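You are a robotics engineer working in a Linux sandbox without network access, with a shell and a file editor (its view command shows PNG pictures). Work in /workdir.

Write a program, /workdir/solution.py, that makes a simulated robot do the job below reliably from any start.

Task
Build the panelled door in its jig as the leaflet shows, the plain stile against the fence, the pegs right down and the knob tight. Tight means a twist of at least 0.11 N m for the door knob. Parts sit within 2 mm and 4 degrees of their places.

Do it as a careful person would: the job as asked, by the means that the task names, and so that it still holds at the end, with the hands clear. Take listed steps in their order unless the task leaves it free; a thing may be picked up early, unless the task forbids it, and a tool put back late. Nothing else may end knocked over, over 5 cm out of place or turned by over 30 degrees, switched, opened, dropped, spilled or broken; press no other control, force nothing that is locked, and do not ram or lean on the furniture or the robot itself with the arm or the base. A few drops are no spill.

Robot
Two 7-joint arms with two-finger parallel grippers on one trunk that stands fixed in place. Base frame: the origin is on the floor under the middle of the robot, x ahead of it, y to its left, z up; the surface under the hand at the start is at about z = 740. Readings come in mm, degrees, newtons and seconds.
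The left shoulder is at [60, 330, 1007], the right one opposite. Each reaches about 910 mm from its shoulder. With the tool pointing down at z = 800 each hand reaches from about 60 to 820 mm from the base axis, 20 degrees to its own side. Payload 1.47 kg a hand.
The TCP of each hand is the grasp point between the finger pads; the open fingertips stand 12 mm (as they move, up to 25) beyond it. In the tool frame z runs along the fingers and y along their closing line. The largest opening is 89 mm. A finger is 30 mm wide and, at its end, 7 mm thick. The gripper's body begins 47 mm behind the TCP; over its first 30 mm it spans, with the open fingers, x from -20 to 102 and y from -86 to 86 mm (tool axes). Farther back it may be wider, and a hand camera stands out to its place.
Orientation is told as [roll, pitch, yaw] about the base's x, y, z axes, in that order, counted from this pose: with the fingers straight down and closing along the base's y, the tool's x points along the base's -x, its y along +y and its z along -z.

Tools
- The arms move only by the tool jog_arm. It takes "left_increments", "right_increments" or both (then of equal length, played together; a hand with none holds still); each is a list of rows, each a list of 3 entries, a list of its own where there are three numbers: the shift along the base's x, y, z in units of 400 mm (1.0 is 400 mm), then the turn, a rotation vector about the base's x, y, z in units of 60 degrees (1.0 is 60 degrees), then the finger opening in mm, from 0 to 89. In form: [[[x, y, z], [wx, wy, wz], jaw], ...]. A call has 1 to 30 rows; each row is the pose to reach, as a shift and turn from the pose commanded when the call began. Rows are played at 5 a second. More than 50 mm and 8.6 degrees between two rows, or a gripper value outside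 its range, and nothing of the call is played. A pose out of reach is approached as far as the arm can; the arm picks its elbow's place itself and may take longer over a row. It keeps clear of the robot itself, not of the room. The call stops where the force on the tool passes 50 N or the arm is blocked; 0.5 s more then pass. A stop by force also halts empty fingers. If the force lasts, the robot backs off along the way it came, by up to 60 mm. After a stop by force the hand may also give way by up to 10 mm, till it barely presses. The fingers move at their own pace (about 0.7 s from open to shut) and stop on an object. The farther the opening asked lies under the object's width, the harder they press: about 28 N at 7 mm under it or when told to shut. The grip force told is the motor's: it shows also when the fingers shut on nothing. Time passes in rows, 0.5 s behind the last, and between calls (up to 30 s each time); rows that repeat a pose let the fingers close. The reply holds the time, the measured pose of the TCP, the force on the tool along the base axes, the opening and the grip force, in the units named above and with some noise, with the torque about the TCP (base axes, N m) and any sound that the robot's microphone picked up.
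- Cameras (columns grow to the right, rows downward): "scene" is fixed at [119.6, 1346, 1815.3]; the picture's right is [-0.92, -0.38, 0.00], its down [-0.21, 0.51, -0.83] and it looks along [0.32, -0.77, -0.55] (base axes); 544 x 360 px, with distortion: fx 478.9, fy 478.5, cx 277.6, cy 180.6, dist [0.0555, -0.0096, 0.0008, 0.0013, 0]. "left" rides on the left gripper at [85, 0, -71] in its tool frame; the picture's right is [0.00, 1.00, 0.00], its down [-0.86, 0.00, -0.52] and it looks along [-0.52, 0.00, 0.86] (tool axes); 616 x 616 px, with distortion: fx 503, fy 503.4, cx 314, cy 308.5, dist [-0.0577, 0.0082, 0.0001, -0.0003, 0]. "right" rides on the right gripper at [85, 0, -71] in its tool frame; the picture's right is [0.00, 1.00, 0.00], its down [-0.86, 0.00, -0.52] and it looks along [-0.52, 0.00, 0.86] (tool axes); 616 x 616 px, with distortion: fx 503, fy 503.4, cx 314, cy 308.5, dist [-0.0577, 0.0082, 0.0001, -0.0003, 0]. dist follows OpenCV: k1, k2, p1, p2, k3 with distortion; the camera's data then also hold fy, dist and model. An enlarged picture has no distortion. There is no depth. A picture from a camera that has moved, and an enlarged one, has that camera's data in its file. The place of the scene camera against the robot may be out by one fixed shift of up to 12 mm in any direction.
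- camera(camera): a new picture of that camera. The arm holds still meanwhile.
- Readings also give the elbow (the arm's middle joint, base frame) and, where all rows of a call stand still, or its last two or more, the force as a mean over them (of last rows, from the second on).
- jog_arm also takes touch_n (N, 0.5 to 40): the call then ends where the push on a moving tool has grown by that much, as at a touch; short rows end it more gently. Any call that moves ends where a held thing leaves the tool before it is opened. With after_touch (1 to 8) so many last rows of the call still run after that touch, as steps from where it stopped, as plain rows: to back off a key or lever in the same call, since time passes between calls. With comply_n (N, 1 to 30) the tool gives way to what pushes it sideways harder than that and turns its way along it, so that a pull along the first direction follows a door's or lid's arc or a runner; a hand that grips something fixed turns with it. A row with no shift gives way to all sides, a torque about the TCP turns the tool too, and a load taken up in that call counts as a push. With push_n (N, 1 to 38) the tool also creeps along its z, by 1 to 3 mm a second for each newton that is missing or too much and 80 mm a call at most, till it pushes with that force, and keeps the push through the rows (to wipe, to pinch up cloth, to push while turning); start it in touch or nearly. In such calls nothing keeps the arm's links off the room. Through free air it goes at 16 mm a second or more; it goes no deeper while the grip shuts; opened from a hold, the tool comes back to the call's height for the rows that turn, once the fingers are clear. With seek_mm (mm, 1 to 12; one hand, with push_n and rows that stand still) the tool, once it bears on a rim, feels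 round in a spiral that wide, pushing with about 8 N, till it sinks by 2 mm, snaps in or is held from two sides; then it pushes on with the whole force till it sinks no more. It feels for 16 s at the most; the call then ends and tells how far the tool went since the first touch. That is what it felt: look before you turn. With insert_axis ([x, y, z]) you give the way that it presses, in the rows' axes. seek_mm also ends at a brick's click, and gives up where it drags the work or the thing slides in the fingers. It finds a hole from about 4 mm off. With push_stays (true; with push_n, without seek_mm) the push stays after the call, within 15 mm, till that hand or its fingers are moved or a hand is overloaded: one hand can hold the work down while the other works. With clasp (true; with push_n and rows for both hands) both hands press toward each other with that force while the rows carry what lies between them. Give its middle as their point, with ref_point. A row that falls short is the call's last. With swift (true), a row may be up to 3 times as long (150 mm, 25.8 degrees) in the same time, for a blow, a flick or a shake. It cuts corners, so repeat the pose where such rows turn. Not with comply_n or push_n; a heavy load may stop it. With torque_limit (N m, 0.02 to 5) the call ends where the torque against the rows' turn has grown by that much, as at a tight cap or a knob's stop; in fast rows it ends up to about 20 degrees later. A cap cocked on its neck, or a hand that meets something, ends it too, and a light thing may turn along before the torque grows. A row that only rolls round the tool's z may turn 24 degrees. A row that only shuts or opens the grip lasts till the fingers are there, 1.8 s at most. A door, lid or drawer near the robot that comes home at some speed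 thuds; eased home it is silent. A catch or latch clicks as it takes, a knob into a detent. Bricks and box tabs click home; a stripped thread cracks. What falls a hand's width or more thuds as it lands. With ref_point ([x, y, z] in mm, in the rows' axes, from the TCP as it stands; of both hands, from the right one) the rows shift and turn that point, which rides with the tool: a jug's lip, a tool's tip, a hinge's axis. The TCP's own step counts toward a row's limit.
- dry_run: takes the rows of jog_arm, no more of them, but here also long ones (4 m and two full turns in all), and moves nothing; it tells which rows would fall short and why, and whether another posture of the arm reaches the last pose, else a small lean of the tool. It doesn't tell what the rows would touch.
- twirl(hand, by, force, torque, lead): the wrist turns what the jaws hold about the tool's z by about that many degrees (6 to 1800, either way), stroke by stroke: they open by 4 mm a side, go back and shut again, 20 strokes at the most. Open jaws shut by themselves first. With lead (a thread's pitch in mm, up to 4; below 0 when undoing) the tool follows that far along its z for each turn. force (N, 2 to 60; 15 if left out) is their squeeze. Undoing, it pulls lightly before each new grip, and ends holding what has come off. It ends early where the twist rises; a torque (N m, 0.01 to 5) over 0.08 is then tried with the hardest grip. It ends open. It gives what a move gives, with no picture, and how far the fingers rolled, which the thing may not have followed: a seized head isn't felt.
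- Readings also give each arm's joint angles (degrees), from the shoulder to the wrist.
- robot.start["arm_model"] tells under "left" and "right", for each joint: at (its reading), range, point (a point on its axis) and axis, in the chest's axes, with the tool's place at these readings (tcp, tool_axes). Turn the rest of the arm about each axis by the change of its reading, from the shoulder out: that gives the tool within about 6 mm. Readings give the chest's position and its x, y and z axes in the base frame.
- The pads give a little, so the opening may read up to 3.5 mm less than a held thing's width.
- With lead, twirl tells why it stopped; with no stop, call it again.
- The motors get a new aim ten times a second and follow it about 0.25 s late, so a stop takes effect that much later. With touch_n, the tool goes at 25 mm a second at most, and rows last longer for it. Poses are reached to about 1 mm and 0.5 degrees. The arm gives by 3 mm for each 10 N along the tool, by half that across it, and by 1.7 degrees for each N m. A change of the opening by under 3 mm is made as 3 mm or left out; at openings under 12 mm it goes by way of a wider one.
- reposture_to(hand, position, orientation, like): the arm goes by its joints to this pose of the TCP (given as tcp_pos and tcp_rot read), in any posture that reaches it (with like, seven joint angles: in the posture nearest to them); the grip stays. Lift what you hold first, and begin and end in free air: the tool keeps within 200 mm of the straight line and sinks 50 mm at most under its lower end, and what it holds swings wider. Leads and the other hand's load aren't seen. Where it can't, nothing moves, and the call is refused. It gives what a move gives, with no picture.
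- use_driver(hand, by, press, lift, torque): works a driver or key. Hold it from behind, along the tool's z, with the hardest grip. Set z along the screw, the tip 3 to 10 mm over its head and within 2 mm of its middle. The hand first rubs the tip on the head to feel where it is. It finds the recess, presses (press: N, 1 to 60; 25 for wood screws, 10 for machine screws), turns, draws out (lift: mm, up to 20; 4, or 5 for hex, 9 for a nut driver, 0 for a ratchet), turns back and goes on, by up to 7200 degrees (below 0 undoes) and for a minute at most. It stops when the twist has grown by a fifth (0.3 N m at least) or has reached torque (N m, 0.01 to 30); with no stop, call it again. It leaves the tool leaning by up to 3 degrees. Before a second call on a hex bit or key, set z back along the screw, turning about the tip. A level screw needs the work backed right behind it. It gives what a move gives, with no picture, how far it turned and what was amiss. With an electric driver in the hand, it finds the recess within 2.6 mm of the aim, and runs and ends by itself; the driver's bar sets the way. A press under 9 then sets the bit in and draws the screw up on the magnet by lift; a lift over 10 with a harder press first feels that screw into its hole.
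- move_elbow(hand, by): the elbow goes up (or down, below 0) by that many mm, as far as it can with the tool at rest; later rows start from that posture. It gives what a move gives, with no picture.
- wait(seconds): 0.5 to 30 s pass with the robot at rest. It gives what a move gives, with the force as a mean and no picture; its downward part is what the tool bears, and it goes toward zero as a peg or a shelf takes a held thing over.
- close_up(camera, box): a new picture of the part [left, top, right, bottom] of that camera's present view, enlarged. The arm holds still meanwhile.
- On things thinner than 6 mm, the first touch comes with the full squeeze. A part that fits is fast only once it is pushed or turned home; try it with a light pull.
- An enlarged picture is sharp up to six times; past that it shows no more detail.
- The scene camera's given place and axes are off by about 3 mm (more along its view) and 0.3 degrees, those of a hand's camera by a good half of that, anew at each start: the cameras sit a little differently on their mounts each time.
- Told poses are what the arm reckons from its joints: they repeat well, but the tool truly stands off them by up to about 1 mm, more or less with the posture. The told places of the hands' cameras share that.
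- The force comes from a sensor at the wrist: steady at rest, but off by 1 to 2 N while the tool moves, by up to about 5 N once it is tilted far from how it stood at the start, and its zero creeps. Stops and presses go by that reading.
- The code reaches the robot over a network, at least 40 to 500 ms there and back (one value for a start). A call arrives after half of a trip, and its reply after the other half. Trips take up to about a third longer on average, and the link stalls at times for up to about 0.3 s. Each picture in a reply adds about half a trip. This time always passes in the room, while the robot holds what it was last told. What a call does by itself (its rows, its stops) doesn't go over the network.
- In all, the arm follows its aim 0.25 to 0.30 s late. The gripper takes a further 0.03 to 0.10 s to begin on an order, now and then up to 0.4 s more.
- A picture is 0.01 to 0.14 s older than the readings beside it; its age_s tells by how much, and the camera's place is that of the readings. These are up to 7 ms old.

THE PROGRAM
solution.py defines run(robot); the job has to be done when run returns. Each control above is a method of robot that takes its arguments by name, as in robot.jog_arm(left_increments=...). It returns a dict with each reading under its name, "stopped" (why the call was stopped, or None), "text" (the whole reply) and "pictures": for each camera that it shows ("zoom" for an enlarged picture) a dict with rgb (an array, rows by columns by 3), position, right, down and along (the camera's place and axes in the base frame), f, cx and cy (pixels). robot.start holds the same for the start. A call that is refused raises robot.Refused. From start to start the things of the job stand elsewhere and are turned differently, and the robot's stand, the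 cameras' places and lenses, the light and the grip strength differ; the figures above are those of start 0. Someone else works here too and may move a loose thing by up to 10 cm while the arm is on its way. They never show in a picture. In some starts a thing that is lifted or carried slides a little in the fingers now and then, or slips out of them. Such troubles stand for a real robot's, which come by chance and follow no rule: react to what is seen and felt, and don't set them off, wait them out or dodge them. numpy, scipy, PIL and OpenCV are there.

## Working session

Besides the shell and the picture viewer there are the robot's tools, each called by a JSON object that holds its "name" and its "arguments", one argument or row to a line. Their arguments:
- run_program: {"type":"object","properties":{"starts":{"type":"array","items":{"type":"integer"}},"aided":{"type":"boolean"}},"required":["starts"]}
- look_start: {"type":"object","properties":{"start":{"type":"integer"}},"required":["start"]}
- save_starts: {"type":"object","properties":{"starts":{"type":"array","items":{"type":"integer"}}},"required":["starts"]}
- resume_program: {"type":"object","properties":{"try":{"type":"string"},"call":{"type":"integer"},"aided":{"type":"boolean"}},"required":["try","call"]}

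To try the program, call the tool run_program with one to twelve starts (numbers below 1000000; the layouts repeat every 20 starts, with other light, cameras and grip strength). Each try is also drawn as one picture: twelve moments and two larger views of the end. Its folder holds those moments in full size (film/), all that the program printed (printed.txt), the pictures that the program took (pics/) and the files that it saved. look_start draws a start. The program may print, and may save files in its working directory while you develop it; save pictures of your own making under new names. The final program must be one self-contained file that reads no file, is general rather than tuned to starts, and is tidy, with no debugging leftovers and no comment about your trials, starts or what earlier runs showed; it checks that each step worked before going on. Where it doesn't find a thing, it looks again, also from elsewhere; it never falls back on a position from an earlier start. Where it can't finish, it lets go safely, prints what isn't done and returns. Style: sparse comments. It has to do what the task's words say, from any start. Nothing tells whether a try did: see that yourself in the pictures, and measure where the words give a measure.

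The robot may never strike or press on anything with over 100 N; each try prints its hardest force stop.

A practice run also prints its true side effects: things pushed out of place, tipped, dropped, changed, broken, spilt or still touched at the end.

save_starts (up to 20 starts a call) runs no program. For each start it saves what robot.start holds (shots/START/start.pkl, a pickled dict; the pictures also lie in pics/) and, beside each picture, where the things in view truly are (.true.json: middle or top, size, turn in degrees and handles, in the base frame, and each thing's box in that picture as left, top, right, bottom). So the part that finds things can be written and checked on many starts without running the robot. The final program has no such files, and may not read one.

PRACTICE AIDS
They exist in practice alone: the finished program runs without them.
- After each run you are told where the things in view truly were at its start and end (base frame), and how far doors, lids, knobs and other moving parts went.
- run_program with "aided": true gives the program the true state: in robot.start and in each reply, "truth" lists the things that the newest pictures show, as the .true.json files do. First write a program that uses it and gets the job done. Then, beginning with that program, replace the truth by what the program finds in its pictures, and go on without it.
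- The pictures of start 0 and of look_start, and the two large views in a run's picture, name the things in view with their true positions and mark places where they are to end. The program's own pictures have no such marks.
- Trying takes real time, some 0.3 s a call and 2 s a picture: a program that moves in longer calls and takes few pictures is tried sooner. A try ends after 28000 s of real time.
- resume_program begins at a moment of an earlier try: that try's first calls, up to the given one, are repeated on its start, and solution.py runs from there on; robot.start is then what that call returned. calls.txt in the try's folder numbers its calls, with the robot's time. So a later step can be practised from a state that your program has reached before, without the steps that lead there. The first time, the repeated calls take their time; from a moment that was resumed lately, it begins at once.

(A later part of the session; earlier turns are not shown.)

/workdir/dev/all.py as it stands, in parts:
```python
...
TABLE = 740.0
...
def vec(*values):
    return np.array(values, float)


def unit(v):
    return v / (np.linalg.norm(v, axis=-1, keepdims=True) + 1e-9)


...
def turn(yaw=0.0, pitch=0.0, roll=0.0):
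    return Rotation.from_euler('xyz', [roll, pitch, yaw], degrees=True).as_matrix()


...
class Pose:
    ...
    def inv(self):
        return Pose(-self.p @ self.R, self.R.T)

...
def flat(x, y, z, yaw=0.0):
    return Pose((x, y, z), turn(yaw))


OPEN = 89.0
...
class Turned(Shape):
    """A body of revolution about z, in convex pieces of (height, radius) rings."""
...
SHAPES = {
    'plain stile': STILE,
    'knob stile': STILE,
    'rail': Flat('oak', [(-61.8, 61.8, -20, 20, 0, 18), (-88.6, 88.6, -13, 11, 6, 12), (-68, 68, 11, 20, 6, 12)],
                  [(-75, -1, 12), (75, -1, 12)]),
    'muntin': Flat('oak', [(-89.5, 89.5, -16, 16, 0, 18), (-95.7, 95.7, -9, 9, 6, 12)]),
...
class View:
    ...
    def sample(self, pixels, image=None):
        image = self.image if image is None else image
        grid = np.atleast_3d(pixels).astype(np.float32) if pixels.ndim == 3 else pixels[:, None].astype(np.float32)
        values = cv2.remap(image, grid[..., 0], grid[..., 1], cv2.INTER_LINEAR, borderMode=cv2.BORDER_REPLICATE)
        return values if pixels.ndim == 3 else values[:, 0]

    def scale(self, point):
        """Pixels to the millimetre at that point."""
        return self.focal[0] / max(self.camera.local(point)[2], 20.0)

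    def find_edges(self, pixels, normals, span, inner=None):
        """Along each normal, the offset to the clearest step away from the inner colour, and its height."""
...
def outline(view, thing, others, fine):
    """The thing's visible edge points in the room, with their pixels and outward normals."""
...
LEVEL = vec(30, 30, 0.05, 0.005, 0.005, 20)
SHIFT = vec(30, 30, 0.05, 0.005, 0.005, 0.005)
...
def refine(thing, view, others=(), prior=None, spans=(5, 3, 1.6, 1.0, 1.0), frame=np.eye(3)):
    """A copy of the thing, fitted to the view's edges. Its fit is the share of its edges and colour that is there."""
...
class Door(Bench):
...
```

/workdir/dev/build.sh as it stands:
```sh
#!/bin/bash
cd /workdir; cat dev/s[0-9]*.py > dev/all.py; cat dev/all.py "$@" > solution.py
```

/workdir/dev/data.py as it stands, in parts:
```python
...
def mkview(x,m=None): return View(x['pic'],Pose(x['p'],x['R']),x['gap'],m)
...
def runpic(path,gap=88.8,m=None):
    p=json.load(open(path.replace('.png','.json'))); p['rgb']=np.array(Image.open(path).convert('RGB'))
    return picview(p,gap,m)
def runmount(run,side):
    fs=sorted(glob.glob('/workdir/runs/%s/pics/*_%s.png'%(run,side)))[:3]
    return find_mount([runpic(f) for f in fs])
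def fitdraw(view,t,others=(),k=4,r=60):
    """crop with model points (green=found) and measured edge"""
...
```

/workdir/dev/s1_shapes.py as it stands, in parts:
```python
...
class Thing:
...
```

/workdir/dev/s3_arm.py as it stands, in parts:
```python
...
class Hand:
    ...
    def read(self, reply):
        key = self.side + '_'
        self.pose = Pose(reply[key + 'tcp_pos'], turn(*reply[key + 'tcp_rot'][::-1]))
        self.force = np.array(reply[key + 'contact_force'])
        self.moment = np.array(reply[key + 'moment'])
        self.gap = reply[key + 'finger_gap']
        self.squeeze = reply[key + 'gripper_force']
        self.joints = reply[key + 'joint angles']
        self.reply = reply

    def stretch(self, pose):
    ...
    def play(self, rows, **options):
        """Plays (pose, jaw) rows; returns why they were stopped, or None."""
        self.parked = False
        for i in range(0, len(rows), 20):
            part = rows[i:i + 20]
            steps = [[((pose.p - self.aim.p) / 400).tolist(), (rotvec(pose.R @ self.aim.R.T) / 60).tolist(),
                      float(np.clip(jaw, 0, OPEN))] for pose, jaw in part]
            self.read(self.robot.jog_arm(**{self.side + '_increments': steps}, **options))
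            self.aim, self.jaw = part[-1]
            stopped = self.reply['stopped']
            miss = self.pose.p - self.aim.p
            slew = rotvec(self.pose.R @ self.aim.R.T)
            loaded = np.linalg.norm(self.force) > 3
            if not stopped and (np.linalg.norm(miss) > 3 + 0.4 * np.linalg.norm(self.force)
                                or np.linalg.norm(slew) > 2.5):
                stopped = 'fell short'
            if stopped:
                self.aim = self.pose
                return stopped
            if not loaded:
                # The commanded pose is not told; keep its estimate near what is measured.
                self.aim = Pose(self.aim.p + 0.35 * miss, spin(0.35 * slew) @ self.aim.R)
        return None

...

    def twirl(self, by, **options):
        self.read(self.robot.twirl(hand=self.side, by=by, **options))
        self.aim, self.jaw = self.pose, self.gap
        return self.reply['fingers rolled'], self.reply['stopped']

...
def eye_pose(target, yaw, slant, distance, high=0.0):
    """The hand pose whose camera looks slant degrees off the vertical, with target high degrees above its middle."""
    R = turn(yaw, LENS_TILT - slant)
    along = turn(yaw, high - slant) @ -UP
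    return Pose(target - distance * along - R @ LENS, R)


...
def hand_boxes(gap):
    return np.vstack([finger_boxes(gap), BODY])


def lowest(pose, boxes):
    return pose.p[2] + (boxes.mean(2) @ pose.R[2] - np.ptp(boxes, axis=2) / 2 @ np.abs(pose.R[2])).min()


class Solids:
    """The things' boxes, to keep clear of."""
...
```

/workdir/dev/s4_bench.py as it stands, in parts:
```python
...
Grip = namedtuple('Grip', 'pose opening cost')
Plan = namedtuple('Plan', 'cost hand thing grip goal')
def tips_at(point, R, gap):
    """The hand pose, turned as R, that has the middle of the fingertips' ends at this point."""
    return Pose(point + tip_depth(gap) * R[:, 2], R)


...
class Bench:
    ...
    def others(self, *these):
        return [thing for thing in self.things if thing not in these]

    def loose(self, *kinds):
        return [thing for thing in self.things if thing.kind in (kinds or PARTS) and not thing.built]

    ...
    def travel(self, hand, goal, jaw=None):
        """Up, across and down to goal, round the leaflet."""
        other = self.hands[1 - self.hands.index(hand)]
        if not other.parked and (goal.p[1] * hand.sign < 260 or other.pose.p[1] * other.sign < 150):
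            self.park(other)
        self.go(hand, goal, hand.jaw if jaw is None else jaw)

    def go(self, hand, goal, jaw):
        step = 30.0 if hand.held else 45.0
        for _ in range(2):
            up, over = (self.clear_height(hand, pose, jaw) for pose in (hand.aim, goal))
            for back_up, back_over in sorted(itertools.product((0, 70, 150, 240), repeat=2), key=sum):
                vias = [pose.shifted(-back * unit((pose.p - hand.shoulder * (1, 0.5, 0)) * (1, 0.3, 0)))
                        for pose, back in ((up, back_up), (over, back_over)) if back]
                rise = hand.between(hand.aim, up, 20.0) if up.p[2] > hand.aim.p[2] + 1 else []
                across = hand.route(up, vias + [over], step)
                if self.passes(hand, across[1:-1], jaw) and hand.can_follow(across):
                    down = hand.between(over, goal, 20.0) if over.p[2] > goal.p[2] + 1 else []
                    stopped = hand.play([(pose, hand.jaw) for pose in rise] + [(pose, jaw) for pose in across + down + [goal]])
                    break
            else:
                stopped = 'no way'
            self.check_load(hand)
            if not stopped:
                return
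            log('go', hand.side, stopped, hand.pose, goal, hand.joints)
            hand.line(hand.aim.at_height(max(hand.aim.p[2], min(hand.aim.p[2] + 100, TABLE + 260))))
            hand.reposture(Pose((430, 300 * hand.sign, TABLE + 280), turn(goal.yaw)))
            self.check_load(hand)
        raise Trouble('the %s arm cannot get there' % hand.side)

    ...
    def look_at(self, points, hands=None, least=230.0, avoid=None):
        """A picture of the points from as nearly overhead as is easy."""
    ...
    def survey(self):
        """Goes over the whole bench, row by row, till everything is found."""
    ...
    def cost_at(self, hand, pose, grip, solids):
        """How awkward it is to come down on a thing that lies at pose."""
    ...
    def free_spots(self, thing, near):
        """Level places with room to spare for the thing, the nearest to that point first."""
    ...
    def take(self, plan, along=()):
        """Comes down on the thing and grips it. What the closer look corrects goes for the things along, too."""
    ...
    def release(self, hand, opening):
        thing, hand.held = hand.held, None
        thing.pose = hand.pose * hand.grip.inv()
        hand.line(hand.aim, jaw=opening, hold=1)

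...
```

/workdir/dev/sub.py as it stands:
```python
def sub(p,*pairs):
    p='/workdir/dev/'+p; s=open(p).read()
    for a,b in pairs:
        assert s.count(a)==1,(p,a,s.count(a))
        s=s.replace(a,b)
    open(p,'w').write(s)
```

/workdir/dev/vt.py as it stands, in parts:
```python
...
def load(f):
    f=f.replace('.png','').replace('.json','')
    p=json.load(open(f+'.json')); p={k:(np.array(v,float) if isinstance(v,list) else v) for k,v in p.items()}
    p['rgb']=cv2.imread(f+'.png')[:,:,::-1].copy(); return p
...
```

```bash
cd /workdir && grep -n -B3 -A6 "came down" runs/020_start1/printed.txt | cut -c1-200; grep -n -B4 -A8 "go left fell" runs/020_start0/printed.txt | cut -c1-220; grep -n -A4 "no longer" runs/020_start*/printed.txt | cut -c1-200; head -60 runs/020_start1/calls.txt | tail -5; cat runs/020_start1/pics/020_*.json 2>/dev/null | head -c 600
```

```text
37-   built rail [1.1 0.3 0.2] 0.99
38-HOME rail [-0.4 -0.1  0. ]
39-take panel (567.1, 281.7, 740.0 | yaw 1.4, tilt 0.0) left fit 1.00 [-3.3  0.3 -0. ] (0.0, 0.0, 23.3 | yaw 180.0, tilt 0.0) 70 0.3
40:came down (563.4, 281.8, 771.6 | yaw -178.7, tilt 0.4) (563.8, 281.9, 763.3 | yaw -178.8, tilt 0.0)
41-TROUBLE the panel was in the way of the fingers
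42-found panel (621.1, 298.3, 740.0 | yaw 1.8, tilt 0.0) 1.00
43-take panel (621.1, 298.3, 740.0 | yaw 1.8, tilt 0.0) left fit 1.00 [0.4 1.  0. ] (0.0, 0.0, 23.3 | yaw 180.0, tilt 0.0) 70 0.2
44-set panel stopped in r [ 1.  -0.5  0.1] [ 0.2 -0.5  0.4]
45-   built plain stile [ 0.2  1.8 -0. ] 0.83
46-   built rail [1.3 0.4 0.2] 0.99
93-   built rail [ 0.5 -0.5  0.1] 1.00
94-HOME knob stile [ 0.7 -0.5  0. ]
95-pass on peg (529.1, 290.4, 744.0 | yaw -0.0, tilt 0.0)
96-take peg (529.1, 290.4, 744.0 | yaw -0.0, tilt 0.0) left fit 0.84 [ 1.  -0.3  0. ] (-5.0, 1.3, 49.4 | yaw 165.0, tilt 12.0) 22 8.3
97:go left fell short (561.9, -120.3, 843.3 | yaw 138.8, tilt 12.0) (566.8, -176.5, 801.8 | yaw 135.0, tilt 12.0) [175.4, -78.3, -93.3, 81.1, -84.7, 78.8, 35.6]
98-set peg stopped in r [ 0.2 -0.8  3.6] [ 0.6 -0.5  0.6]
99-take peg (570.0, -180.2, 740.0 | yaw -0.0, tilt 0.0) right fit 0.92 [-0.8 -0.5 -0. ] (-5.0, 1.3, 49.4 | yaw 165.0, tilt 12.0) 22 8.1
100-over peg stile [ 0.4  0.3 -0. ] 0.81 held [-0.1  0.  -0.3] 0.3 1.00
101-  feel [0. 0. 0.] [ 0.2 -0.4 -0.5]
102-  pressed -0.8
103-take peg (620.7, 381.1, 740.0 | yaw -0.0, tilt 0.0) left fit 1.00 [-0.5  0.9  0. ] (-5.0, 1.3, 49.4 | yaw 165.0, tilt 12.0) 22 8.2
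104-over peg stile [1.  0.6 0. ] 0.82 held [-0.2 -0.   0.7] 0.7 1.00
105-  feel [0. 0. 0.] [ 0.2 -0.2 -0.1]
runs/020_start0/printed.txt:15:TROUBLE the plain stile is no longer between the fingers
runs/020_start0/printed.txt-16-found plain stile (638.9, 213.7, 740.0 | yaw -8.0, tilt 0.0) 1.00
runs/020_start0/printed.txt-17-take plain stile (638.9, 213.7, 740.0 | yaw -8.0, tilt 0.0) left fit 1.00 [-0.5  1.1 -0. ] (-32.0, 0.0, 26.9 | yaw 180.0, tilt 0.0) 48 1.6
runs/020_start0/printed.txt-18-set plain stile stopped in r [ 0.3 -0.1  0.1] [ 0.5 -0.4  0.2]
runs/020_start0/printed.txt-19-lane plain stile [-45.   -1.1  -0. ] 0.0
--
runs/020_start1/printed.txt:97:TROUBLE the peg is no longer between the fingers
runs/020_start1/printed.txt-98-found peg (381.1, 231.7, 744.0 | yaw -0.0, tilt 0.0) 0.95
runs/020_start1/printed.txt-99-take peg (381.1, 231.7, 744.0 | yaw -0.0, tilt 0.0) right fit 0.84 [-1.4 -2.6 -0. ] (0.0, 0.0, 50.0 | yaw -0.0, tilt 0.0) 22 5.1
runs/020_start1/printed.txt-100-over peg stile [ 0.3  0.9 -0. ] 1.00 held [0.1 0.  0.4] 0.2 1.00
runs/020_start1/printed.txt-101-  feel [0. 0. 0.] [ 0.1  0.  -0.1]
--
runs/020_start5/printed.txt:97:TROUBLE the peg is no longer between the fingers
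runs/020_start5/printed.txt-98-found peg (501.5, 25.5, 775.0 | yaw 82.0, tilt 90.0) 0.90
runs/020_start5/printed.txt-99-take peg (501.5, 25.5, 775.0 | yaw 82.0, tilt 90.0) left fit 0.73 [1.  1.5 0. ] (-24.0, -0.0, 36.3 | yaw 0.0, tilt 35.0) 22 4.6
runs/020_start5/printed.txt-100-set peg stopped in r [ 0.1 -0.7 -1. ] [-0.2  0.4  0.9]
runs/020_start5/printed.txt-101-take peg (440.6, -151.6, 740.0 | yaw -0.0, tilt 0.0) right fit 0.94 [ 0.7  0.2 -0. ] (0.0, 0.0, 50.0 | yaw 120.0, tilt 0.0) 22 5.0
--
runs/020_start6/printed.txt:51:TROUBLE the muntin is no longer between the fingers
runs/020_start6/printed.txt-52-found muntin (654.7, -490.2, 740.0 | yaw 178.4, tilt 0.0) 0.95
runs/020_start6/printed.txt-53-take muntin (654.7, -490.2, 740.0 | yaw 178.4, tilt 0.0) right fit 1.00 [ 0.  -1.3 -0. ] (0.0, 0.0, 27.2 | yaw -0.0, tilt 0.0) 44 0.3
runs/020_start6/printed.txt-54-set muntin stopped in r [0.  0.6 4.3] [0.1 0.  0.2]
runs/020_start6/printed.txt-55-   built plain stile [0.4 0.5 0. ] 0.76
56 137.1 s jog_arm
57 139.5 s jog_arm
58 140.6 s jog_arm
59 141.9 s jog_arm
60 145.6 s jog_arm
```

View /workdir/runs/020_start0/film.png

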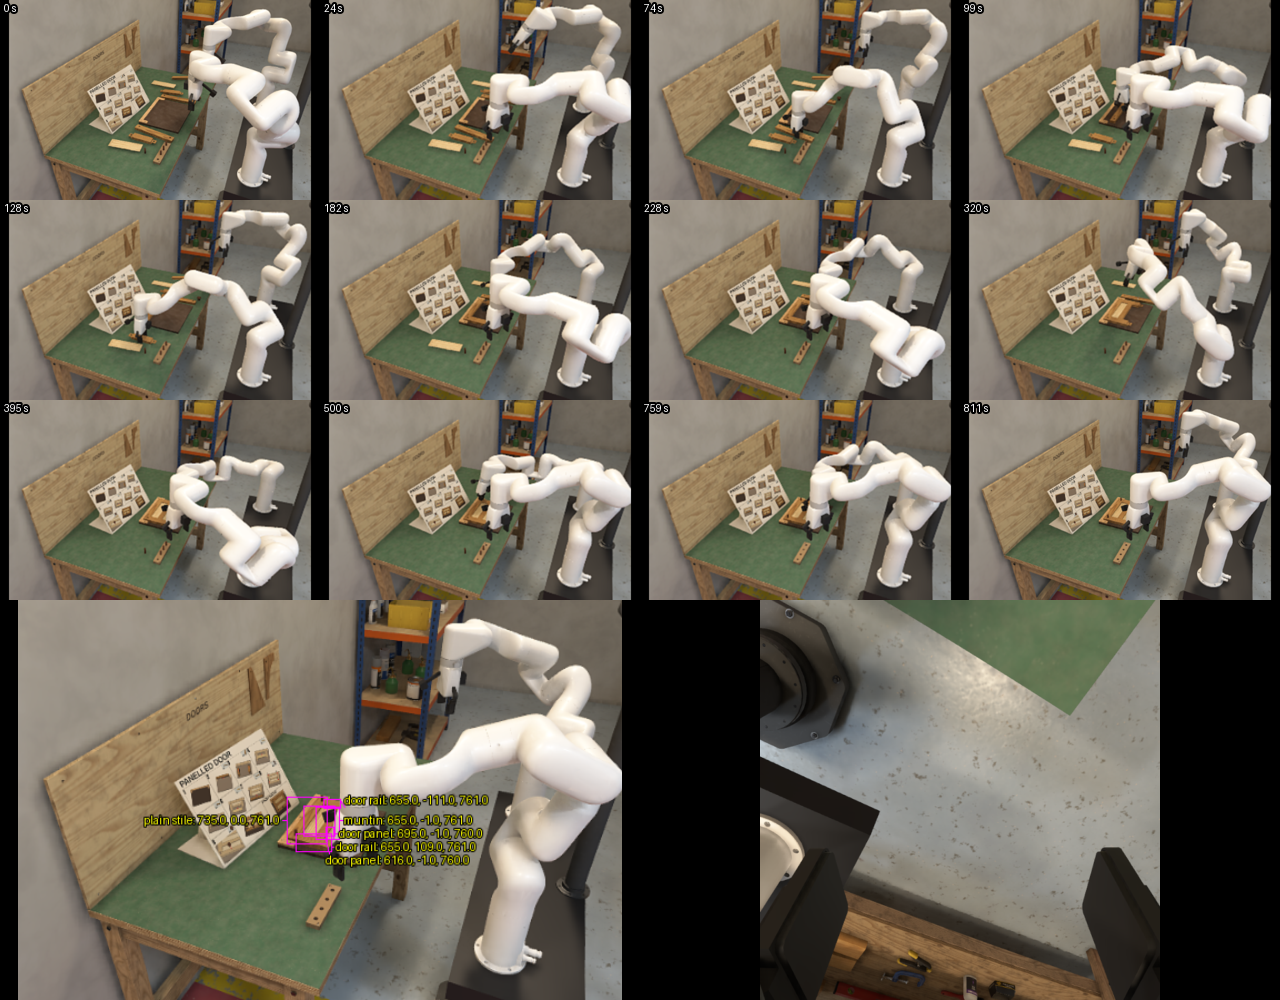

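```bash
cd /workdir && python3 - <<'E'
import sys; sys.path.insert(0,'dev')
from sub import sub
sub('s3_arm.py',
("""        self.joints = reply[key + 'joint angles']
""","""        self.joints = reply[key + 'joint angles']
        self.elbow = np.array(reply[key + 'elbow'])
"""),
("""            if not stopped and (np.linalg.norm(miss) > 3 + 0.4 * np.linalg.norm(self.force)
                                or np.linalg.norm(slew) > 2.5):
                stopped = 'fell short'
""","""            if not stopped and not loaded and (np.linalg.norm(miss) > 3.5 or np.linalg.norm(slew) > 2.5):
                log('SHORT', self.side, miss, slew, self.joints, self.reply['text'].split('chest axes')[-1][60:])
                stopped = 'fell short'
"""),
("""    def twirl(self, by, **options):""","""    def lift_elbow(self):
        \"\"\"The elbow creeps outward as the arm works, and would in the end cost it its reach.\"\"\"
        axis = unit(self.pose.p + 247 * self.pose.R[:, 2] - self.shoulder)
        out = np.cross(np.cross(axis, self.elbow - self.shoulder), axis)
        room = np.linalg.norm(out) * np.hypot(*axis[:2]) - out[2]
        if room > 85:
            was = self.joints
            self.read(self.robot.move_elbow(hand=self.side, by=float(room - 25)))
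            log('elbow', self.side, '%.0f' % room, was, self.joints, self.pose.p - self.aim.p, self.reply['stopped'])

    def twirl(self, by, **options):"""))
sub('s4_bench.py',
("""            if not stopped:
                return
            log('go'""","""            if not stopped:
                if not hand.held and lowest(goal, hand_boxes(jaw)) > TABLE + 60:
                    hand.lift_elbow()
                return
            log('go'"""))
E
cat > tmp/e2.py <<'E'


def log(*a):
    print(*a)
np.set_printoptions(suppress=True, precision=1)
import pickle
def truth_knob(robot, hand):
    r = robot.camera(camera=hand.side)
    return [t for t in r['truth'] if 'knob' in t['name'] and 'stile' not in t['name']]
def run(robot):
    d = Door(robot)
    d.survey()
    knob = d.loose('knob')[0]
    hand = d.hands[1]
    shots = []
    spot = knob.pose.p + (0, 0, 0)
    best = [p for p in itertools.islice(d.free_spots(knob, vec(d.jig.pose.p[0] - 150, -330)), 1)][0]
    print('spot', best[0])
    lean = MODE(robot)
    g = Grip(tips_at(vec(0, 0, 17 - 0), turn(180, lean[0]), 30), 42, 0)
    plans = [(d.cost_at(hand, knob.pose * flat(0, 0, 0, y), g, Solids(d.others(knob))), y) for y in range(0, 360, 30)]
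    print(plans)
    knob.pose = knob.pose * flat(0, 0, 0, min(plans)[1])
    d.take(Plan(0, hand, knob, g, None))
    goal = Pose(best[0].p + (0, 0, 45 + lean[2]), turn(180, lean[1]))
    d.travel(hand, goal)
    print('knob tilt at release', (hand.pose * hand.grip.inv()).tilt)
    d.release(hand, 50)
    d.things.remove(knob)
    robot.wait(seconds=4)
    view = d.look_at(best[0].p + [(x, y, 10) for x in (-100, 100) for y in (-100, 100)], hands=[hand], least=300)
    tk = truth_knob(robot, hand); print(tk)
    c = vec(*tk[0]['centre'])
    for yaw, slant, dist in ((180, 30, 170), (90, 30, 170), (135, 10, 200), (225, 25, 250), (180, 0, 400)):
        d.travel(hand, eye_pose(c, yaw, slant, dist, 5), OPEN)
        r = robot.camera(camera='right')
        shots.append(dict(pic={k: v for k, v in r['pictures']['right'].items()}, p=hand.pose.p, R=hand.pose.R, gap=hand.gap, truth=r['truth']))
    print([t for t in r['truth'] if 'knob' in t['name'] and 'stile' not in t['name']])
    pickle.dump(dict(shots=shots, mount=(hand.mount.p, hand.mount.R)), open('knob.pkl', 'wb'))
def MODE(robot):
    k = int(round(robot.start['left_tcp_pos'][1])) % 3
    return [(-25, 55, 0), (-25, 55, 30), (25, -35, 10)][k]
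E
dev/build.sh tmp/e2.py
```

```text
(no output)
```

{"name": "run_program", "arguments": {
  "starts": [2,4,5,6],
  "aided": true
}}

```text
start 2: the program ran to its end; ended at 76 s after 36 calls; force stops 0; side effects: none; picture: runs/021_start2/film.png
truly, at the start (base frame, mm): plain stile middle [620.0, 257.0, 749.0], turned -179.0 degrees; knob stile middle [578.0, -153.0, 755.0], turned -6.0 degrees; muntin middle [659.0, -420.0, 749.0], turned 179.0 degrees; door rail middle [613.0, 352.0, 749.0], turned 81.0 degrees; door panel middle [687.0, 480.0, 748.0], turned 166.0 degrees; door rail middle [654.0, -234.0, 749.0], turned -92.0 degrees; door panel middle [640.0, -316.0, 748.0], turned 0.0 degrees; walnut peg middle [556.0, 537.0, 760.0], turned -125.0 degrees; walnut peg middle [480.0, 420.0, 764.0], turned -90.0 degrees; walnut peg middle [480.0, 380.0, 764.0], turned -90.0 degrees; walnut peg middle [480.0, 340.0, 764.0], turned -90.0 degrees; door knob middle [490.0, -267.0, 754.0], turned 59.0 degrees
truly, at the end (base frame, mm): plain stile middle [620.0, 257.0, 749.0], turned -179.0 degrees; knob stile middle [578.0, -153.0, 755.0], turned -6.0 degrees; muntin middle [659.0, -420.0, 749.0], turned 179.0 degrees; door rail middle [613.0, 352.0, 749.0], turned 81.0 degrees; door panel middle [687.0, 480.0, 748.0], turned 166.0 degrees; door rail middle [654.0, -234.0, 749.0], turned -92.0 degrees; door panel middle [640.0, -316.0, 748.0], turned 0.0 degrees; walnut peg middle [556.0, 537.0, 760.0], turned -125.0 degrees; walnut peg middle [480.0, 420.0, 764.0], turned -90.0 degrees; walnut peg middle [480.0, 380.0, 764.0], turned -90.0 degrees; walnut peg middle [480.0, 340.0, 764.0], turned -90.0 degrees; door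 knob middle [474.0, -388.0, 753.0], turned 82.0 degrees
found panel (687.6, 480.1, 740.0 | yaw 166.1, tilt 0.0) 1.00
found plain stile (619.7, 257.4, 740.0 | yaw -179.2, tilt 0.0) 1.00
found knob stile (577.6, -152.6, 740.0 | yaw -6.2, tilt 0.0) 0.97
found rack (480.1, 400.6, 740.0 | yaw 90.0, tilt 0.0) 0.96
found panel (639.7, -316.5, 740.0 | yaw 179.9, tilt 0.0) 0.95
found muntin (658.9, -419.4, 740.0 | yaw 179.0, tilt 0.0) 0.92
found rail (612.8, 352.5, 740.0 | yaw -9.4, tilt 0.0) 0.89
found rail (654.0, -233.2, 740.0 | yaw 178.1, tilt 0.0) 0.81
found peg (556.6, 536.6, 740.0 | yaw 0.0, tilt 0.0) 1.00
found peg (480.1, 340.4, 744.0 | yaw 0.0, tilt 0.0) 0.97
found peg (480.1, 380.5, 744.0 | yaw -0.0, tilt 0.0) 0.95
found peg (480.1, 420.5, 744.0 | yaw 0.0, tilt 0.0) 0.93
found knob (490.2, -265.7, 740.0 | yaw 0.0, tilt 0.0) 0.76
spot (521.1, -390.6, 740.0 | yaw -0.0, tilt 0.0)
[(0.30864191629494053, 0), (0.30864193735688983, 30), (0.308641968587981, 60), (0.3086420016198692, 90), (0.3086420276016861, 120), (0.3086420395716247, 150), (np.float64(1.2633726498401292), 180), (inf, 210), (np.float64(0.6983474782776646), 240), (0.3086419489974213, 270), (0.30864192301560467, 300), (0.30864191104566585, 330)]
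take knob (490.2, -265.7, 740.0 | yaw -30.0, tilt 0.0) right fit 0.96 [ 0.1 -1.1  0. ] (10.5, -0.0, 39.5 | yaw 180.0, tilt 25.0) 42 0.0
knob tilt at release 80.0004145760086
[{'name': 'door knob', 'centre': [474.0, -388.0, 753.0], 'size': [30.0, 30.0, 27.0], 'yaw': 82.0, 'tilt': 70, 'foot_top_z': [729.0, 777.0]}]
SHORT right [-3.3 -3.7 -0.2] [-0.1  0.1 25.8] [45.8, 85.6, -98.5, 113.6, -97.5, -94.6, 175.7] , 1.0]]
go right fell short (470.7, -380.0, 834.5 | yaw 115.8, tilt 1.3) (474.0, -376.3, 834.7 | yaw 90.0, tilt 1.2) [45.8, 85.6, -98.5, 113.6, -97.5, -94.6, 175.7]
SHORT right [ -2.1  -1.6 -67.1] [ 0.3 -0.5  0.5] [45.7, 80.8, -100.5, 112.8, -102.0, -94.7, 175.1] 
[{'name': 'door knob', 'centre': [474.0, -388.0, 753.0], 'size': [30.0, 30.0, 27.0], 'yaw': 82.0, 'tilt': 70, 'foot_top_z': [729.0, 777.0]}]

start 4: the program ran to its end; ended at 73 s after 34 calls; force stops 0; side effects: none; picture: runs/021_start4/film.png
truly, at the start (base frame, mm): plain stile middle [489.0, 157.0, 749.0], turned 7.0 degrees; knob stile middle [508.0, -267.0, 755.0], turned 174.0 degrees; muntin middle [481.0, -535.0, 749.0], turned -10.0 degrees; door rail middle [543.0, 230.0, 749.0], turned 88.0 degrees; door panel middle [631.0, 339.0, 748.0], turned 20.0 degrees; door rail middle [535.0, -335.0, 749.0], turned -90.0 degrees; door panel middle [538.0, -425.0, 748.0], turned -11.0 degrees; walnut peg middle [452.0, 422.0, 760.0], turned -39.0 degrees; walnut peg middle [380.0, 320.0, 764.0], turned -90.0 degrees; walnut peg middle [380.0, 280.0, 764.0], turned -90.0 degrees; walnut peg middle [380.0, 240.0, 764.0], turned -90.0 degrees; door knob middle [375.0, -364.0, 754.0], turned -57.0 degrees; leaflet middle [820.0, -40.0, 873.0], turned -98.0 degrees
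truly, at the end (base frame, mm): plain stile middle [489.0, 157.0, 749.0], turned 7.0 degrees; knob stile middle [508.0, -267.0, 755.0], turned 174.0 degrees; muntin middle [481.0, -535.0, 749.0], turned -10.0 degrees; door rail middle [543.0, 230.0, 749.0], turned 88.0 degrees; door panel middle [631.0, 339.0, 748.0], turned 20.0 degrees; door rail middle [535.0, -335.0, 749.0], turned -90.0 degrees; door panel middle [538.0, -425.0, 748.0], turned -11.0 degrees; walnut peg middle [452.0, 422.0, 760.0], turned -39.0 degrees; walnut peg middle [380.0, 320.0, 764.0], turned -90.0 degrees; walnut peg middle [380.0, 280.0, 764.0], turned -90.0 degrees; walnut peg middle [380.0, 240.0, 764.0], turned -90.0 degrees; door knob middle [543.0, -470.0, 753.0], turned -150.0 degrees
found panel (631.8, 338.7, 740.0 | yaw 19.8, tilt 0.0) 1.00
found rack (380.6, 299.5, 740.0 | yaw 90.0, tilt 0.0) 0.98
found plain stile (489.2, 156.5, 740.0 | yaw 6.8, tilt 0.0) 0.97
found muntin (480.8, -535.9, 740.0 | yaw 170.4, tilt 0.0) 0.92
found rail (543.0, 229.2, 740.0 | yaw -2.5, tilt 0.0) 0.87
found rail (535.9, -334.6, 740.0 | yaw -179.9, tilt 0.0) 0.81
found knob stile (509.0, -266.7, 740.0 | yaw 174.6, tilt 0.0) 0.80
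found panel (537.1, -424.9, 740.0 | yaw 169.0, tilt 0.0) 0.73
found peg (380.5, 319.5, 744.0 | yaw 0.0, tilt 0.0) 0.92
found peg (380.4, 279.5, 744.0 | yaw 0.0, tilt 0.0) 0.90
found knob (374.5, -364.8, 740.0 | yaw 0.0, tilt 0.0) 0.87
found peg (380.4, 239.5, 744.0 | yaw -0.0, tilt 0.0) 0.86
found peg (452.2, 422.2, 740.0 | yaw 0.0, tilt 0.0) 0.82
spot (422.2, -469.7, 740.0 | yaw -0.0, tilt 0.0)
[(0.30864215564014424, 0), (0.3086420794210605, 30), (0.30864197530514736, 60), (0.30864187119018116, 90), (np.float64(0.5597016933977889), 120), (np.float64(2.0009904387471145), 150), (inf, 180), (np.float64(1.9296251370887267), 210), (0.3086419753122027, 240), (0.30864207942717026, 270), (0.3086421556436716, 300), (0.3086421835395566, 330)]
take knob (374.5, -364.8, 740.0 | yaw 90.0, tilt 0.0) right fit 0.87 [0.6 0.6 0. ] (10.5, -0.0, 39.5 | yaw 180.0, tilt 25.0) 42 0.0
knob tilt at release 80.20041225552907
[{'name': 'door knob', 'centre': [543.0, -470.0, 753.0], 'size': [30.0, 30.0, 27.0], 'yaw': -150.0, 'tilt': 70, 'foot_top_z': [732.0, 774.0]}]
[{'name': 'door knob', 'centre': [543.0, -470.0, 753.0], 'size': [30.0, 30.0, 27.0], 'yaw': -150.0, 'tilt': 70, 'foot_top_z': [732.0, 774.0]}]

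start 5: the program ran to its end; ended at 80 s after 34 calls; force stops 0; side effects: none; picture: runs/021_start5/film.png
truly, at the start (base frame, mm): plain stile middle [545.0, 264.0, 749.0], turned -1.0 degrees; knob stile middle [437.0, -171.0, 755.0], turned -177.0 degrees; muntin middle [601.0, -394.0, 749.0], turned -3.0 degrees; door rail middle [526.0, 343.0, 749.0], turned 93.0 degrees; door panel middle [581.0, 443.0, 748.0], turned 16.0 degrees; door rail middle [515.0, -234.0, 749.0], turned -92.0 degrees; door panel middle [522.0, -316.0, 748.0], turned 2.0 degrees; walnut peg middle [428.0, 556.0, 760.0], turned -162.0 degrees; walnut peg middle [380.0, 420.0, 764.0], turned -90.0 degrees; walnut peg middle [380.0, 380.0, 764.0], turned -90.0 degrees; walnut peg middle [380.0, 340.0, 764.0], turned -90.0 degrees; door knob middle [319.0, -318.0, 754.0], turned 156.0 degrees; leaflet middle [818.0, 2.0, 873.0], turned -82.0 degrees
truly, at the end (base frame, mm): plain stile middle [545.0, 264.0, 749.0], turned -1.0 degrees; knob stile middle [437.0, -171.0, 755.0], turned -177.0 degrees; muntin middle [601.0, -394.0, 749.0], turned -3.0 degrees; door rail middle [526.0, 343.0, 749.0], turned 93.0 degrees; door panel middle [581.0, 443.0, 748.0], turned 16.0 degrees; door rail middle [515.0, -234.0, 749.0], turned -92.0 degrees; door panel middle [522.0, -316.0, 748.0], turned 2.0 degrees; walnut peg middle [428.0, 556.0, 760.0], turned -162.0 degrees; walnut peg middle [380.0, 420.0, 764.0], turned -90.0 degrees; walnut peg middle [380.0, 380.0, 764.0], turned -90.0 degrees; walnut peg middle [380.0, 340.0, 764.0], turned -90.0 degrees; door knob middle [450.0, -394.0, 753.0], turned 79.0 degrees
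found rack (379.5, 398.6, 740.0 | yaw 89.9, tilt 0.0) 0.97
found muntin (600.2, -393.6, 740.0 | yaw 177.2, tilt 0.0) 0.95
found panel (521.0, -317.0, 740.0 | yaw 1.9, tilt 0.0) 0.92
found panel (582.6, 443.3, 740.0 | yaw 15.8, tilt 0.0) 0.90
found plain stile (543.5, 261.8, 740.0 | yaw -0.7, tilt 0.0) 0.90
found knob stile (436.9, -172.2, 740.0 | yaw -176.5, tilt 0.0) 0.89
found rail (515.5, -233.5, 740.0 | yaw 178.4, tilt 0.0) 0.81
found rail (525.0, 341.5, 740.0 | yaw 3.0, tilt 0.0) 0.77
found peg (379.4, 378.7, 744.0 | yaw -0.0, tilt 0.0) 0.98
found peg (379.5, 418.5, 744.0 | yaw 0.0, tilt 0.0) 0.97
found peg (379.2, 338.7, 744.0 | yaw -0.0, tilt 0.0) 0.97
found peg (430.2, 556.5, 740.0 | yaw -0.0, tilt 0.0) 0.92
found knob (318.6, -319.0, 740.0 | yaw 0.0, tilt 0.0) 0.85
spot (461.8, -389.2, 740.0 | yaw -0.0, tilt 0.0)
[(inf, 0), (inf, 30), (np.float64(1.708141526997565), 60), (0.3086418835231975, 90), (np.float64(0.3837155596298799), 120), (np.float64(0.9437752466120874), 150), (inf, 180), (inf, 210), (np.float64(1.225350928296416), 240), (np.float64(0.6610776345618739), 270), (np.float64(1.4667071925130415), 300), (inf, 330)]
take knob (318.6, -319.0, 740.0 | yaw 90.0, tilt 0.0) right fit 0.98 [ 0.6  1.5 -0. ] (-10.5, 0.0, 39.5 | yaw 180.0, tilt 25.0) 42 0.0
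knob tilt at release 60.000074809490535
[{'name': 'door knob', 'centre': [450.0, -394.0, 753.0], 'size': [30.0, 30.0, 27.0], 'yaw': 79.0, 'tilt': 70, 'foot_top_z': [732.0, 774.0]}]
[{'name': 'door knob', 'centre': [450.0, -394.0, 753.0], 'size': [30.0, 30.0, 27.0], 'yaw': 79.0, 'tilt': 70, 'foot_top_z': [732.0, 774.0]}]

start 6: the program crashed; ended at 44 s after 17 calls; force stops 0; side effects: none; picture: runs/021_start6/film.png
truly, at the start (base frame, mm): plain stile middle [478.0, 208.0, 749.0], turned -4.0 degrees; knob stile middle [490.0, -178.0, 755.0], turned 179.0 degrees; muntin middle [654.0, -495.0, 749.0], turned 178.0 degrees; door rail middle [570.0, 308.0, 749.0], turned 109.0 degrees; door panel middle [601.0, 473.0, 748.0], turned 80.0 degrees; door rail middle [521.0, -288.0, 749.0], turned -86.0 degrees; door panel middle [500.0, -369.0, 748.0], turned -2.0 degrees; walnut peg middle [481.0, 528.0, 760.0], turned -83.0 degrees; walnut peg middle [526.0, 475.0, 760.0], turned -114.0 degrees; walnut peg middle [380.0, 330.0, 764.0], turned -90.0 degrees; walnut peg middle [380.0, 290.0, 764.0], turned -90.0 degrees; door knob middle [466.0, -229.0, 754.0], turned -177.0 degrees; leaflet middle [802.0, -61.0, 873.0], turned -97.0 degrees
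truly, at the end (base frame, mm): plain stile middle [478.0, 208.0, 749.0], turned -4.0 degrees; knob stile middle [490.0, -178.0, 755.0], turned 179.0 degrees; muntin middle [654.0, -495.0, 749.0], turned 178.0 degrees; door rail middle [570.0, 308.0, 749.0], turned 109.0 degrees; door panel middle [601.0, 473.0, 748.0], turned 80.0 degrees; door rail middle [521.0, -288.0, 749.0], turned -86.0 degrees; door panel middle [500.0, -369.0, 748.0], turned -2.0 degrees; walnut peg middle [481.0, 528.0, 760.0], turned -83.0 degrees; walnut peg middle [526.0, 475.0, 760.0], turned -114.0 degrees; walnut peg middle [380.0, 330.0, 764.0], turned -90.0 degrees; walnut peg middle [380.0, 290.0, 764.0], turned -90.0 degrees; door knob middle [401.0, -284.0, 754.0], turned 163.0 degrees; leaflet middle [802.0, -61.0, 873.0], turned -97.0 degrees
found panel (599.8, 471.9, 740.0 | yaw 80.1, tilt 0.0) 1.00
found knob stile (490.0, -179.3, 740.0 | yaw 179.3, tilt 0.0) 1.00
found rack (381.3, 349.5, 740.0 | yaw 90.2, tilt 0.0) 0.97
found muntin (653.6, -493.4, 740.0 | yaw 177.6, tilt 0.0) 0.96
found panel (499.4, -367.5, 740.0 | yaw 177.6, tilt 0.0) 0.95
found plain stile (480.5, 207.6, 740.0 | yaw -3.5, tilt 0.0) 0.90
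found rail (521.2, -289.4, 740.0 | yaw -176.2, tilt 0.0) 0.86
found rail (571.7, 307.6, 740.0 | yaw 19.5, tilt 0.0) 0.79
found peg (480.1, 526.2, 740.0 | yaw 0.0, tilt 0.0) 1.00
found peg (527.5, 475.6, 740.0 | yaw -0.0, tilt 0.0) 1.00
found peg (381.2, 329.4, 744.0 | yaw -0.0, tilt 0.0) 0.95
found peg (381.4, 289.4, 744.0 | yaw 0.0, tilt 0.0) 0.93
found knob (465.9, -230.3, 740.0 | yaw 0.0, tilt 0.0) 0.77
spot (461.1, -238.6, 740.0 | yaw -0.0, tilt 0.0)
[(np.float64(1.5111991042669233), 0), (inf, 30), (inf, 60), (0.30864196379817693, 90), (inf, 120), (inf, 150), (np.float64(2.20289446637568), 180), (inf, 210), (inf, 240), (0.30864198681910976, 270), (np.float64(0.7642047367467696), 300), (np.float64(3.288085142492198), 330)]
take knob (465.9, -230.3, 740.0 | yaw 90.0, tilt 0.0) right fit 0.57 [-0.1 -1.6  0. ] (10.5, -0.0, 39.5 | yaw 180.0, tilt 25.0) 42 0.0
Traceback (most recent call last):
  File "solution.py", line 1584, in run
    d.take(Plan(0, hand, knob, g, None))
    ~~~~~~^^^^^^^^^^^^^^^^^^^^^^^^^^^^^^
  File "solution.py", line 1166, in take
    self.check_load(hand)
    ~~~~~~~~~~~~~~~^^^^^^
  File "solution.py", line 994, in check_load
    self.lose(thing, 'is no longer between the fingers')
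    ~~~~~~~~~^^^^^^^^^^^^^^^^^^^^^^^^^^^^^^^^^^^^^^^^^^^
  File "solution.py", line 999, in lose
    raise Trouble('the %s %s' % (thing.kind, how))
<run_path>.Trouble: the knob is no longer between the fingers
```

```bash
cd /workdir && cat > tmp/t.py <<'E'
from data import *
ims=[]
for s in (2,4,5):
    D=pickle.load(open('runs/021_start%d/knob.pkl'%s,'rb')); m=Pose(*D['mount'])
    row=[]
    for x in D['shots']:
        v=mkview(x,m); tk=[t for t in x['truth'] if t['name']=='door knob'][0]; c=vec(*tk['centre'])
        res=[]
        for name,Rs,h in (('up',[np.eye(3)],13.5),('down',[turn(0,180)],13.5),('side',[turn(y,70) for y in range(0,360,30)],13)):
            fits=[refine(Thing('knob',Pose(vec(*c[:2],740+h)-13.5*R[:,2],R)),v,spans=(4,2,1,1),prior=LEVEL if name=='side' else SHIFT) for R in Rs]
            fits.sort(key=lambda t:-t.fit); res.append(fits[0])
        print(s,tk['yaw'],['%.2f'%t.fit for t in res],res[2].pose,res[2].middle-c,['%.2f/%.0f'%(t.fit,t.pose.yaw) for t in fits[1:5]])
        row.append(fitdraw(v,res[2],k=2,r=75))
    ims.append(np.hstack(row))
cv2.imwrite('tmp/a.png',np.vstack(ims))
E
dev/py tmp/t.py
```

```text
2 82.0 ['0.40', '0.40', '0.86'] (460.9, -388.4, 748.4 | yaw 4.2, tilt 70.0) [-0.42  0.56 -0.  ] ['0.86/5', '0.85/4', '0.38/-92', '0.34/105']
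2 82.0 ['0.26', '0.32', '0.65'] (460.9, -388.4, 748.4 | yaw 2.3, tilt 70.0) [-0.38  0.06  0.  ] ['0.60/8', '0.35/-162', '0.32/-95', '0.28/-19']
2 82.0 ['0.19', '0.29', '0.74'] (460.6, -388.7, 748.4 | yaw 4.2, tilt 70.0) [-0.7   0.26 -0.  ] ['0.47/9', '0.39/103', '0.36/-97', '0.36/118']
2 82.0 ['0.27', '0.28', '0.76'] (461.1, -388.7, 748.4 | yaw 5.1, tilt 70.0) [-0.28  0.38 -0.  ] ['0.73/5', '0.39/115', '0.34/-8', '0.34/-116']
2 82.0 ['0.38', '0.35', '0.84'] (460.9, -388.8, 748.4 | yaw 4.0, tilt 70.0) [-0.48  0.12  0.  ] ['0.79/5', '0.39/142', '0.37/-139', '0.34/110']
4 -150.0 ['0.36', '0.25', '0.53'] (556.1, -470.1, 748.4 | yaw 179.3, tilt 70.0) [0.46 0.06 0.  ] ['0.37/-57', '0.36/32', '0.31/-83', '0.31/59']
4 -150.0 ['0.29', '0.30', '0.59'] (556.3, -470.0, 748.4 | yaw 179.4, tilt 70.0) [ 0.64  0.12 -0.  ] ['0.55/-172', '0.49/176', '0.42/-62', '0.39/-78']
4 -150.0 ['0.38', '0.31', '0.52'] (556.1, -469.8, 748.4 | yaw 178.2, tilt 70.0) [0.47 0.6  0.  ] ['0.47/-2', '0.42/167', '0.40/-47', '0.36/-154']
4 -150.0 ['0.27', '0.33', '0.64'] (555.8, -470.5, 748.4 | yaw 173.7, tilt 70.0) [0.18 0.86 0.  ] ['0.41/66', '0.33/-90', '0.30/157', '0.30/-53']
4 -150.0 ['0.25', '0.29', '0.67'] (555.8, -471.2, 748.4 | yaw 174.1, tilt 70.0) [0.2  0.12 0.  ] ['0.61/171', '0.47/-171', '0.39/11', '0.38/21']
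5 79.0 ['0.31', '0.40', '0.86'] (437.3, -392.6, 748.4 | yaw -7.1, tilt 70.0) [-0.1  -0.12 -0.  ] ['0.86/-7', '0.78/-7', '0.36/-147', '0.30/116']
5 79.0 ['0.26', '0.33', '0.61'] (437.9, -392.2, 748.4 | yaw -12.3, tilt 70.0) [ 0.28 -0.9   0.  ] ['0.59/-13', '0.32/-169', '0.32/-110', '0.29/-161']
5 79.0 ['0.25', '0.27', '0.65'] (437.8, -392.6, 748.4 | yaw -7.4, tilt 70.0) [ 0.36 -0.22  0.  ] ['0.43/-12', '0.36/104', '0.36/110', '0.26/-147']
5 79.0 ['0.33', '0.18', '0.65'] (437.5, -392.2, 748.4 | yaw -8.0, tilt 70.0) [ 0.05  0.01 -0.  ] ['0.62/-8', '0.36/3', '0.35/-173', '0.30/111']
5 79.0 ['0.29', '0.35', '0.65'] (437.3, -393.3, 748.4 | yaw -6.8, tilt 70.0) [-0.15 -0.79  0.  ] ['0.61/-10', '0.39/-145', '0.34/97', '0.32/130']
```

View /workdir/tmp/a.png

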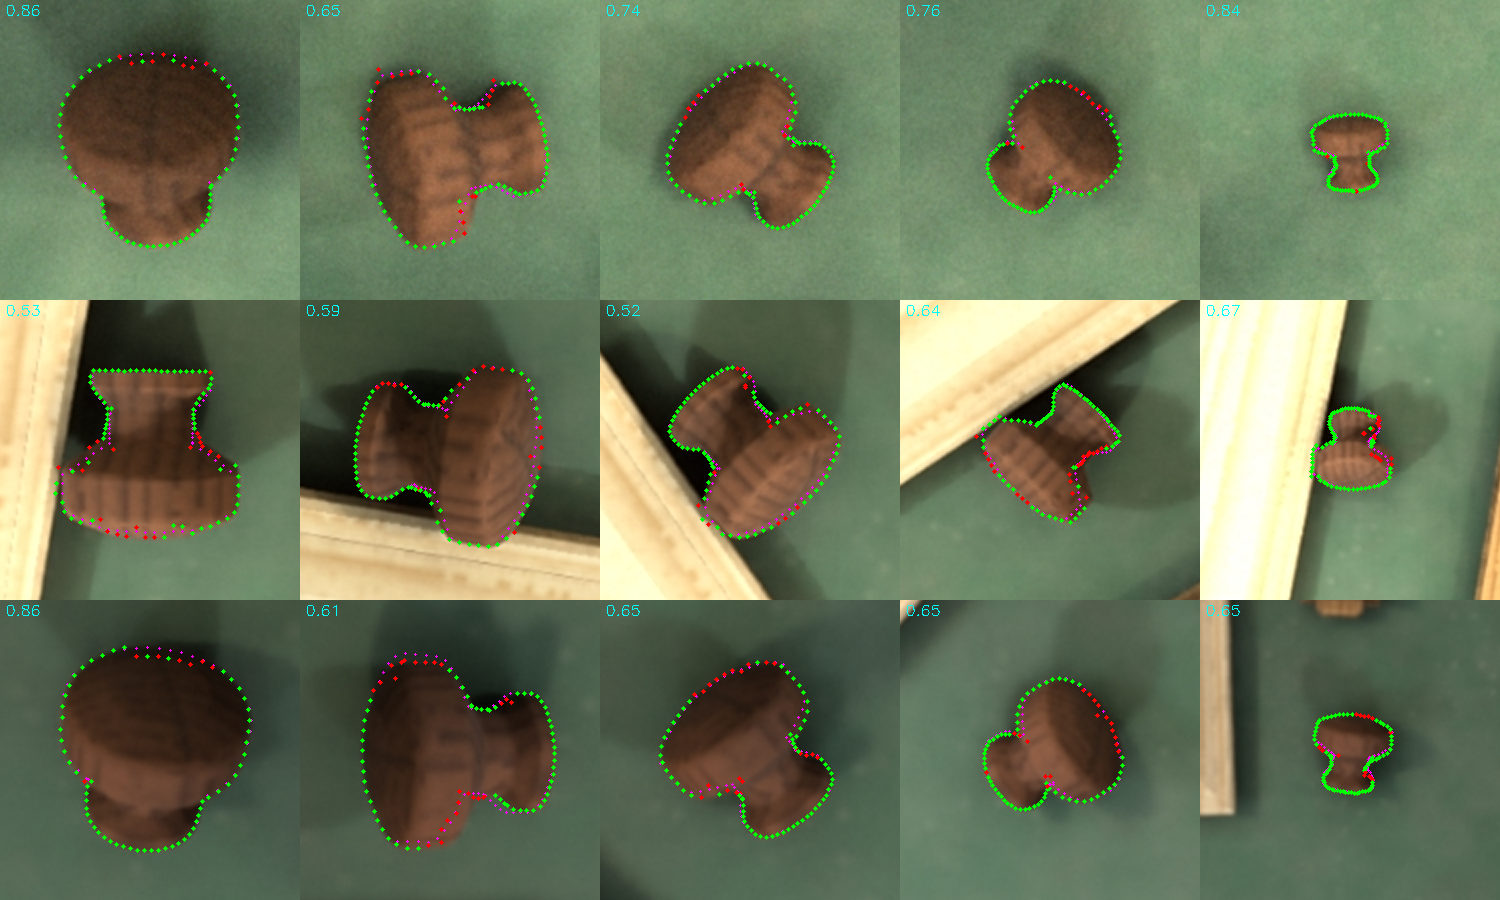

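```bash
cd /workdir && cat > tmp/t.py <<'E'
from data import *
import all as A
data=[]
for s,yaw in ((2,4),(4,177),(5,-8)):
    D=pickle.load(open('runs/021_start%d/knob.pkl'%s,'rb')); m=Pose(*D['mount'])
    for x in D['shots'][:4]:
        tk=[t for t in x['truth'] if t['name']=='door knob'][0]; data.append((mkview(x,m),vec(*tk['centre']),yaw,None))
for R,f,c in (('016_start2','320_right',(491.1,-266.8)),):
    data.append((runpic('/workdir/runs/%s/pics/%s.png'%(R,f),88.8,runmount(R,'right')),vec(*c,753.5),0,0))
def score(p):
    zf,zn0,rn,zn1,zb0,zb1,zd,rd,tilt,h,top,rh=p
    A.SHAPES['knob']=Turned('walnut',[[(zn1,rn),(zb0,rh),(zb1,rh),(zd,rd),(top,2)],[(0,10),(zf,10),(zn0,rn)],[(zn0,rn),(zn1,rn)]],[(-14,14,-14,14,14,27),(-10,10,-10,10,0,14)],list(itertools.product((-7,0,7),(-7,0,7),(20,))))
    out=[]
    for v,c,yaw,t in data:
        R=turn(yaw,tilt if t is None else 0)
        th=refine(Thing('knob',Pose(vec(*c[:2],740+(h if t is None else 13.5))-13.5*R[:,2],R)),v,spans=(2,1),prior=LEVEL if t is None else SHIFT)
        pts,px,n=outline(v,th,[],True); sc=v.scale(th.middle)
        off,con=v.find_edges(px,n,1.5*sc,np.median(v.sample(px-0.7*(sc+2)*n),0)); w=np.clip((con-0.015)/0.05,0,1)
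        out.append((w*np.exp(-(off/sc/0.4)**2)).mean())
    return np.mean(out)
p=[3,7,7,12,17.5,23,25.5,10.5,70,13,27,15]; best=score(p); print(best)
for d in (1,0.5):
  for rep in range(2):
    for i in range(len(p)):
        for sg in (1,-1):
            q=list(p); q[i]+=sg*d*(2 if i==8 else 0.5 if i in (2,9,10,11) else 1); s=score(q)
            if s>best+1e-3: best,p=s,q; break
    print(p,best,flush=True)
E
time dev/py tmp/t.py
```

```text
0.47466817714455534
[2, 6, 7.5, 11, 16.5, 23, 26.5, 9.5, 70, 12.5, 27, 15] 0.594709919083442
[2, 6, 7.5, 10, 16.5, 23, 26.5, 9.5, 70, 12.5, 27, 15] 0.597314648891454
[2, 6, 7.25, 10, 16.5, 23, 26.5, 9.5, 70, 12.5, 27, 15] 0.6002800794508957
[2, 6, 7.25, 10, 16.5, 23, 26.5, 9.5, 70, 12.5, 27, 15] 0.6002800794508957
real	0m48.328s
user	0m47.853s
sys	0m0.404s
```

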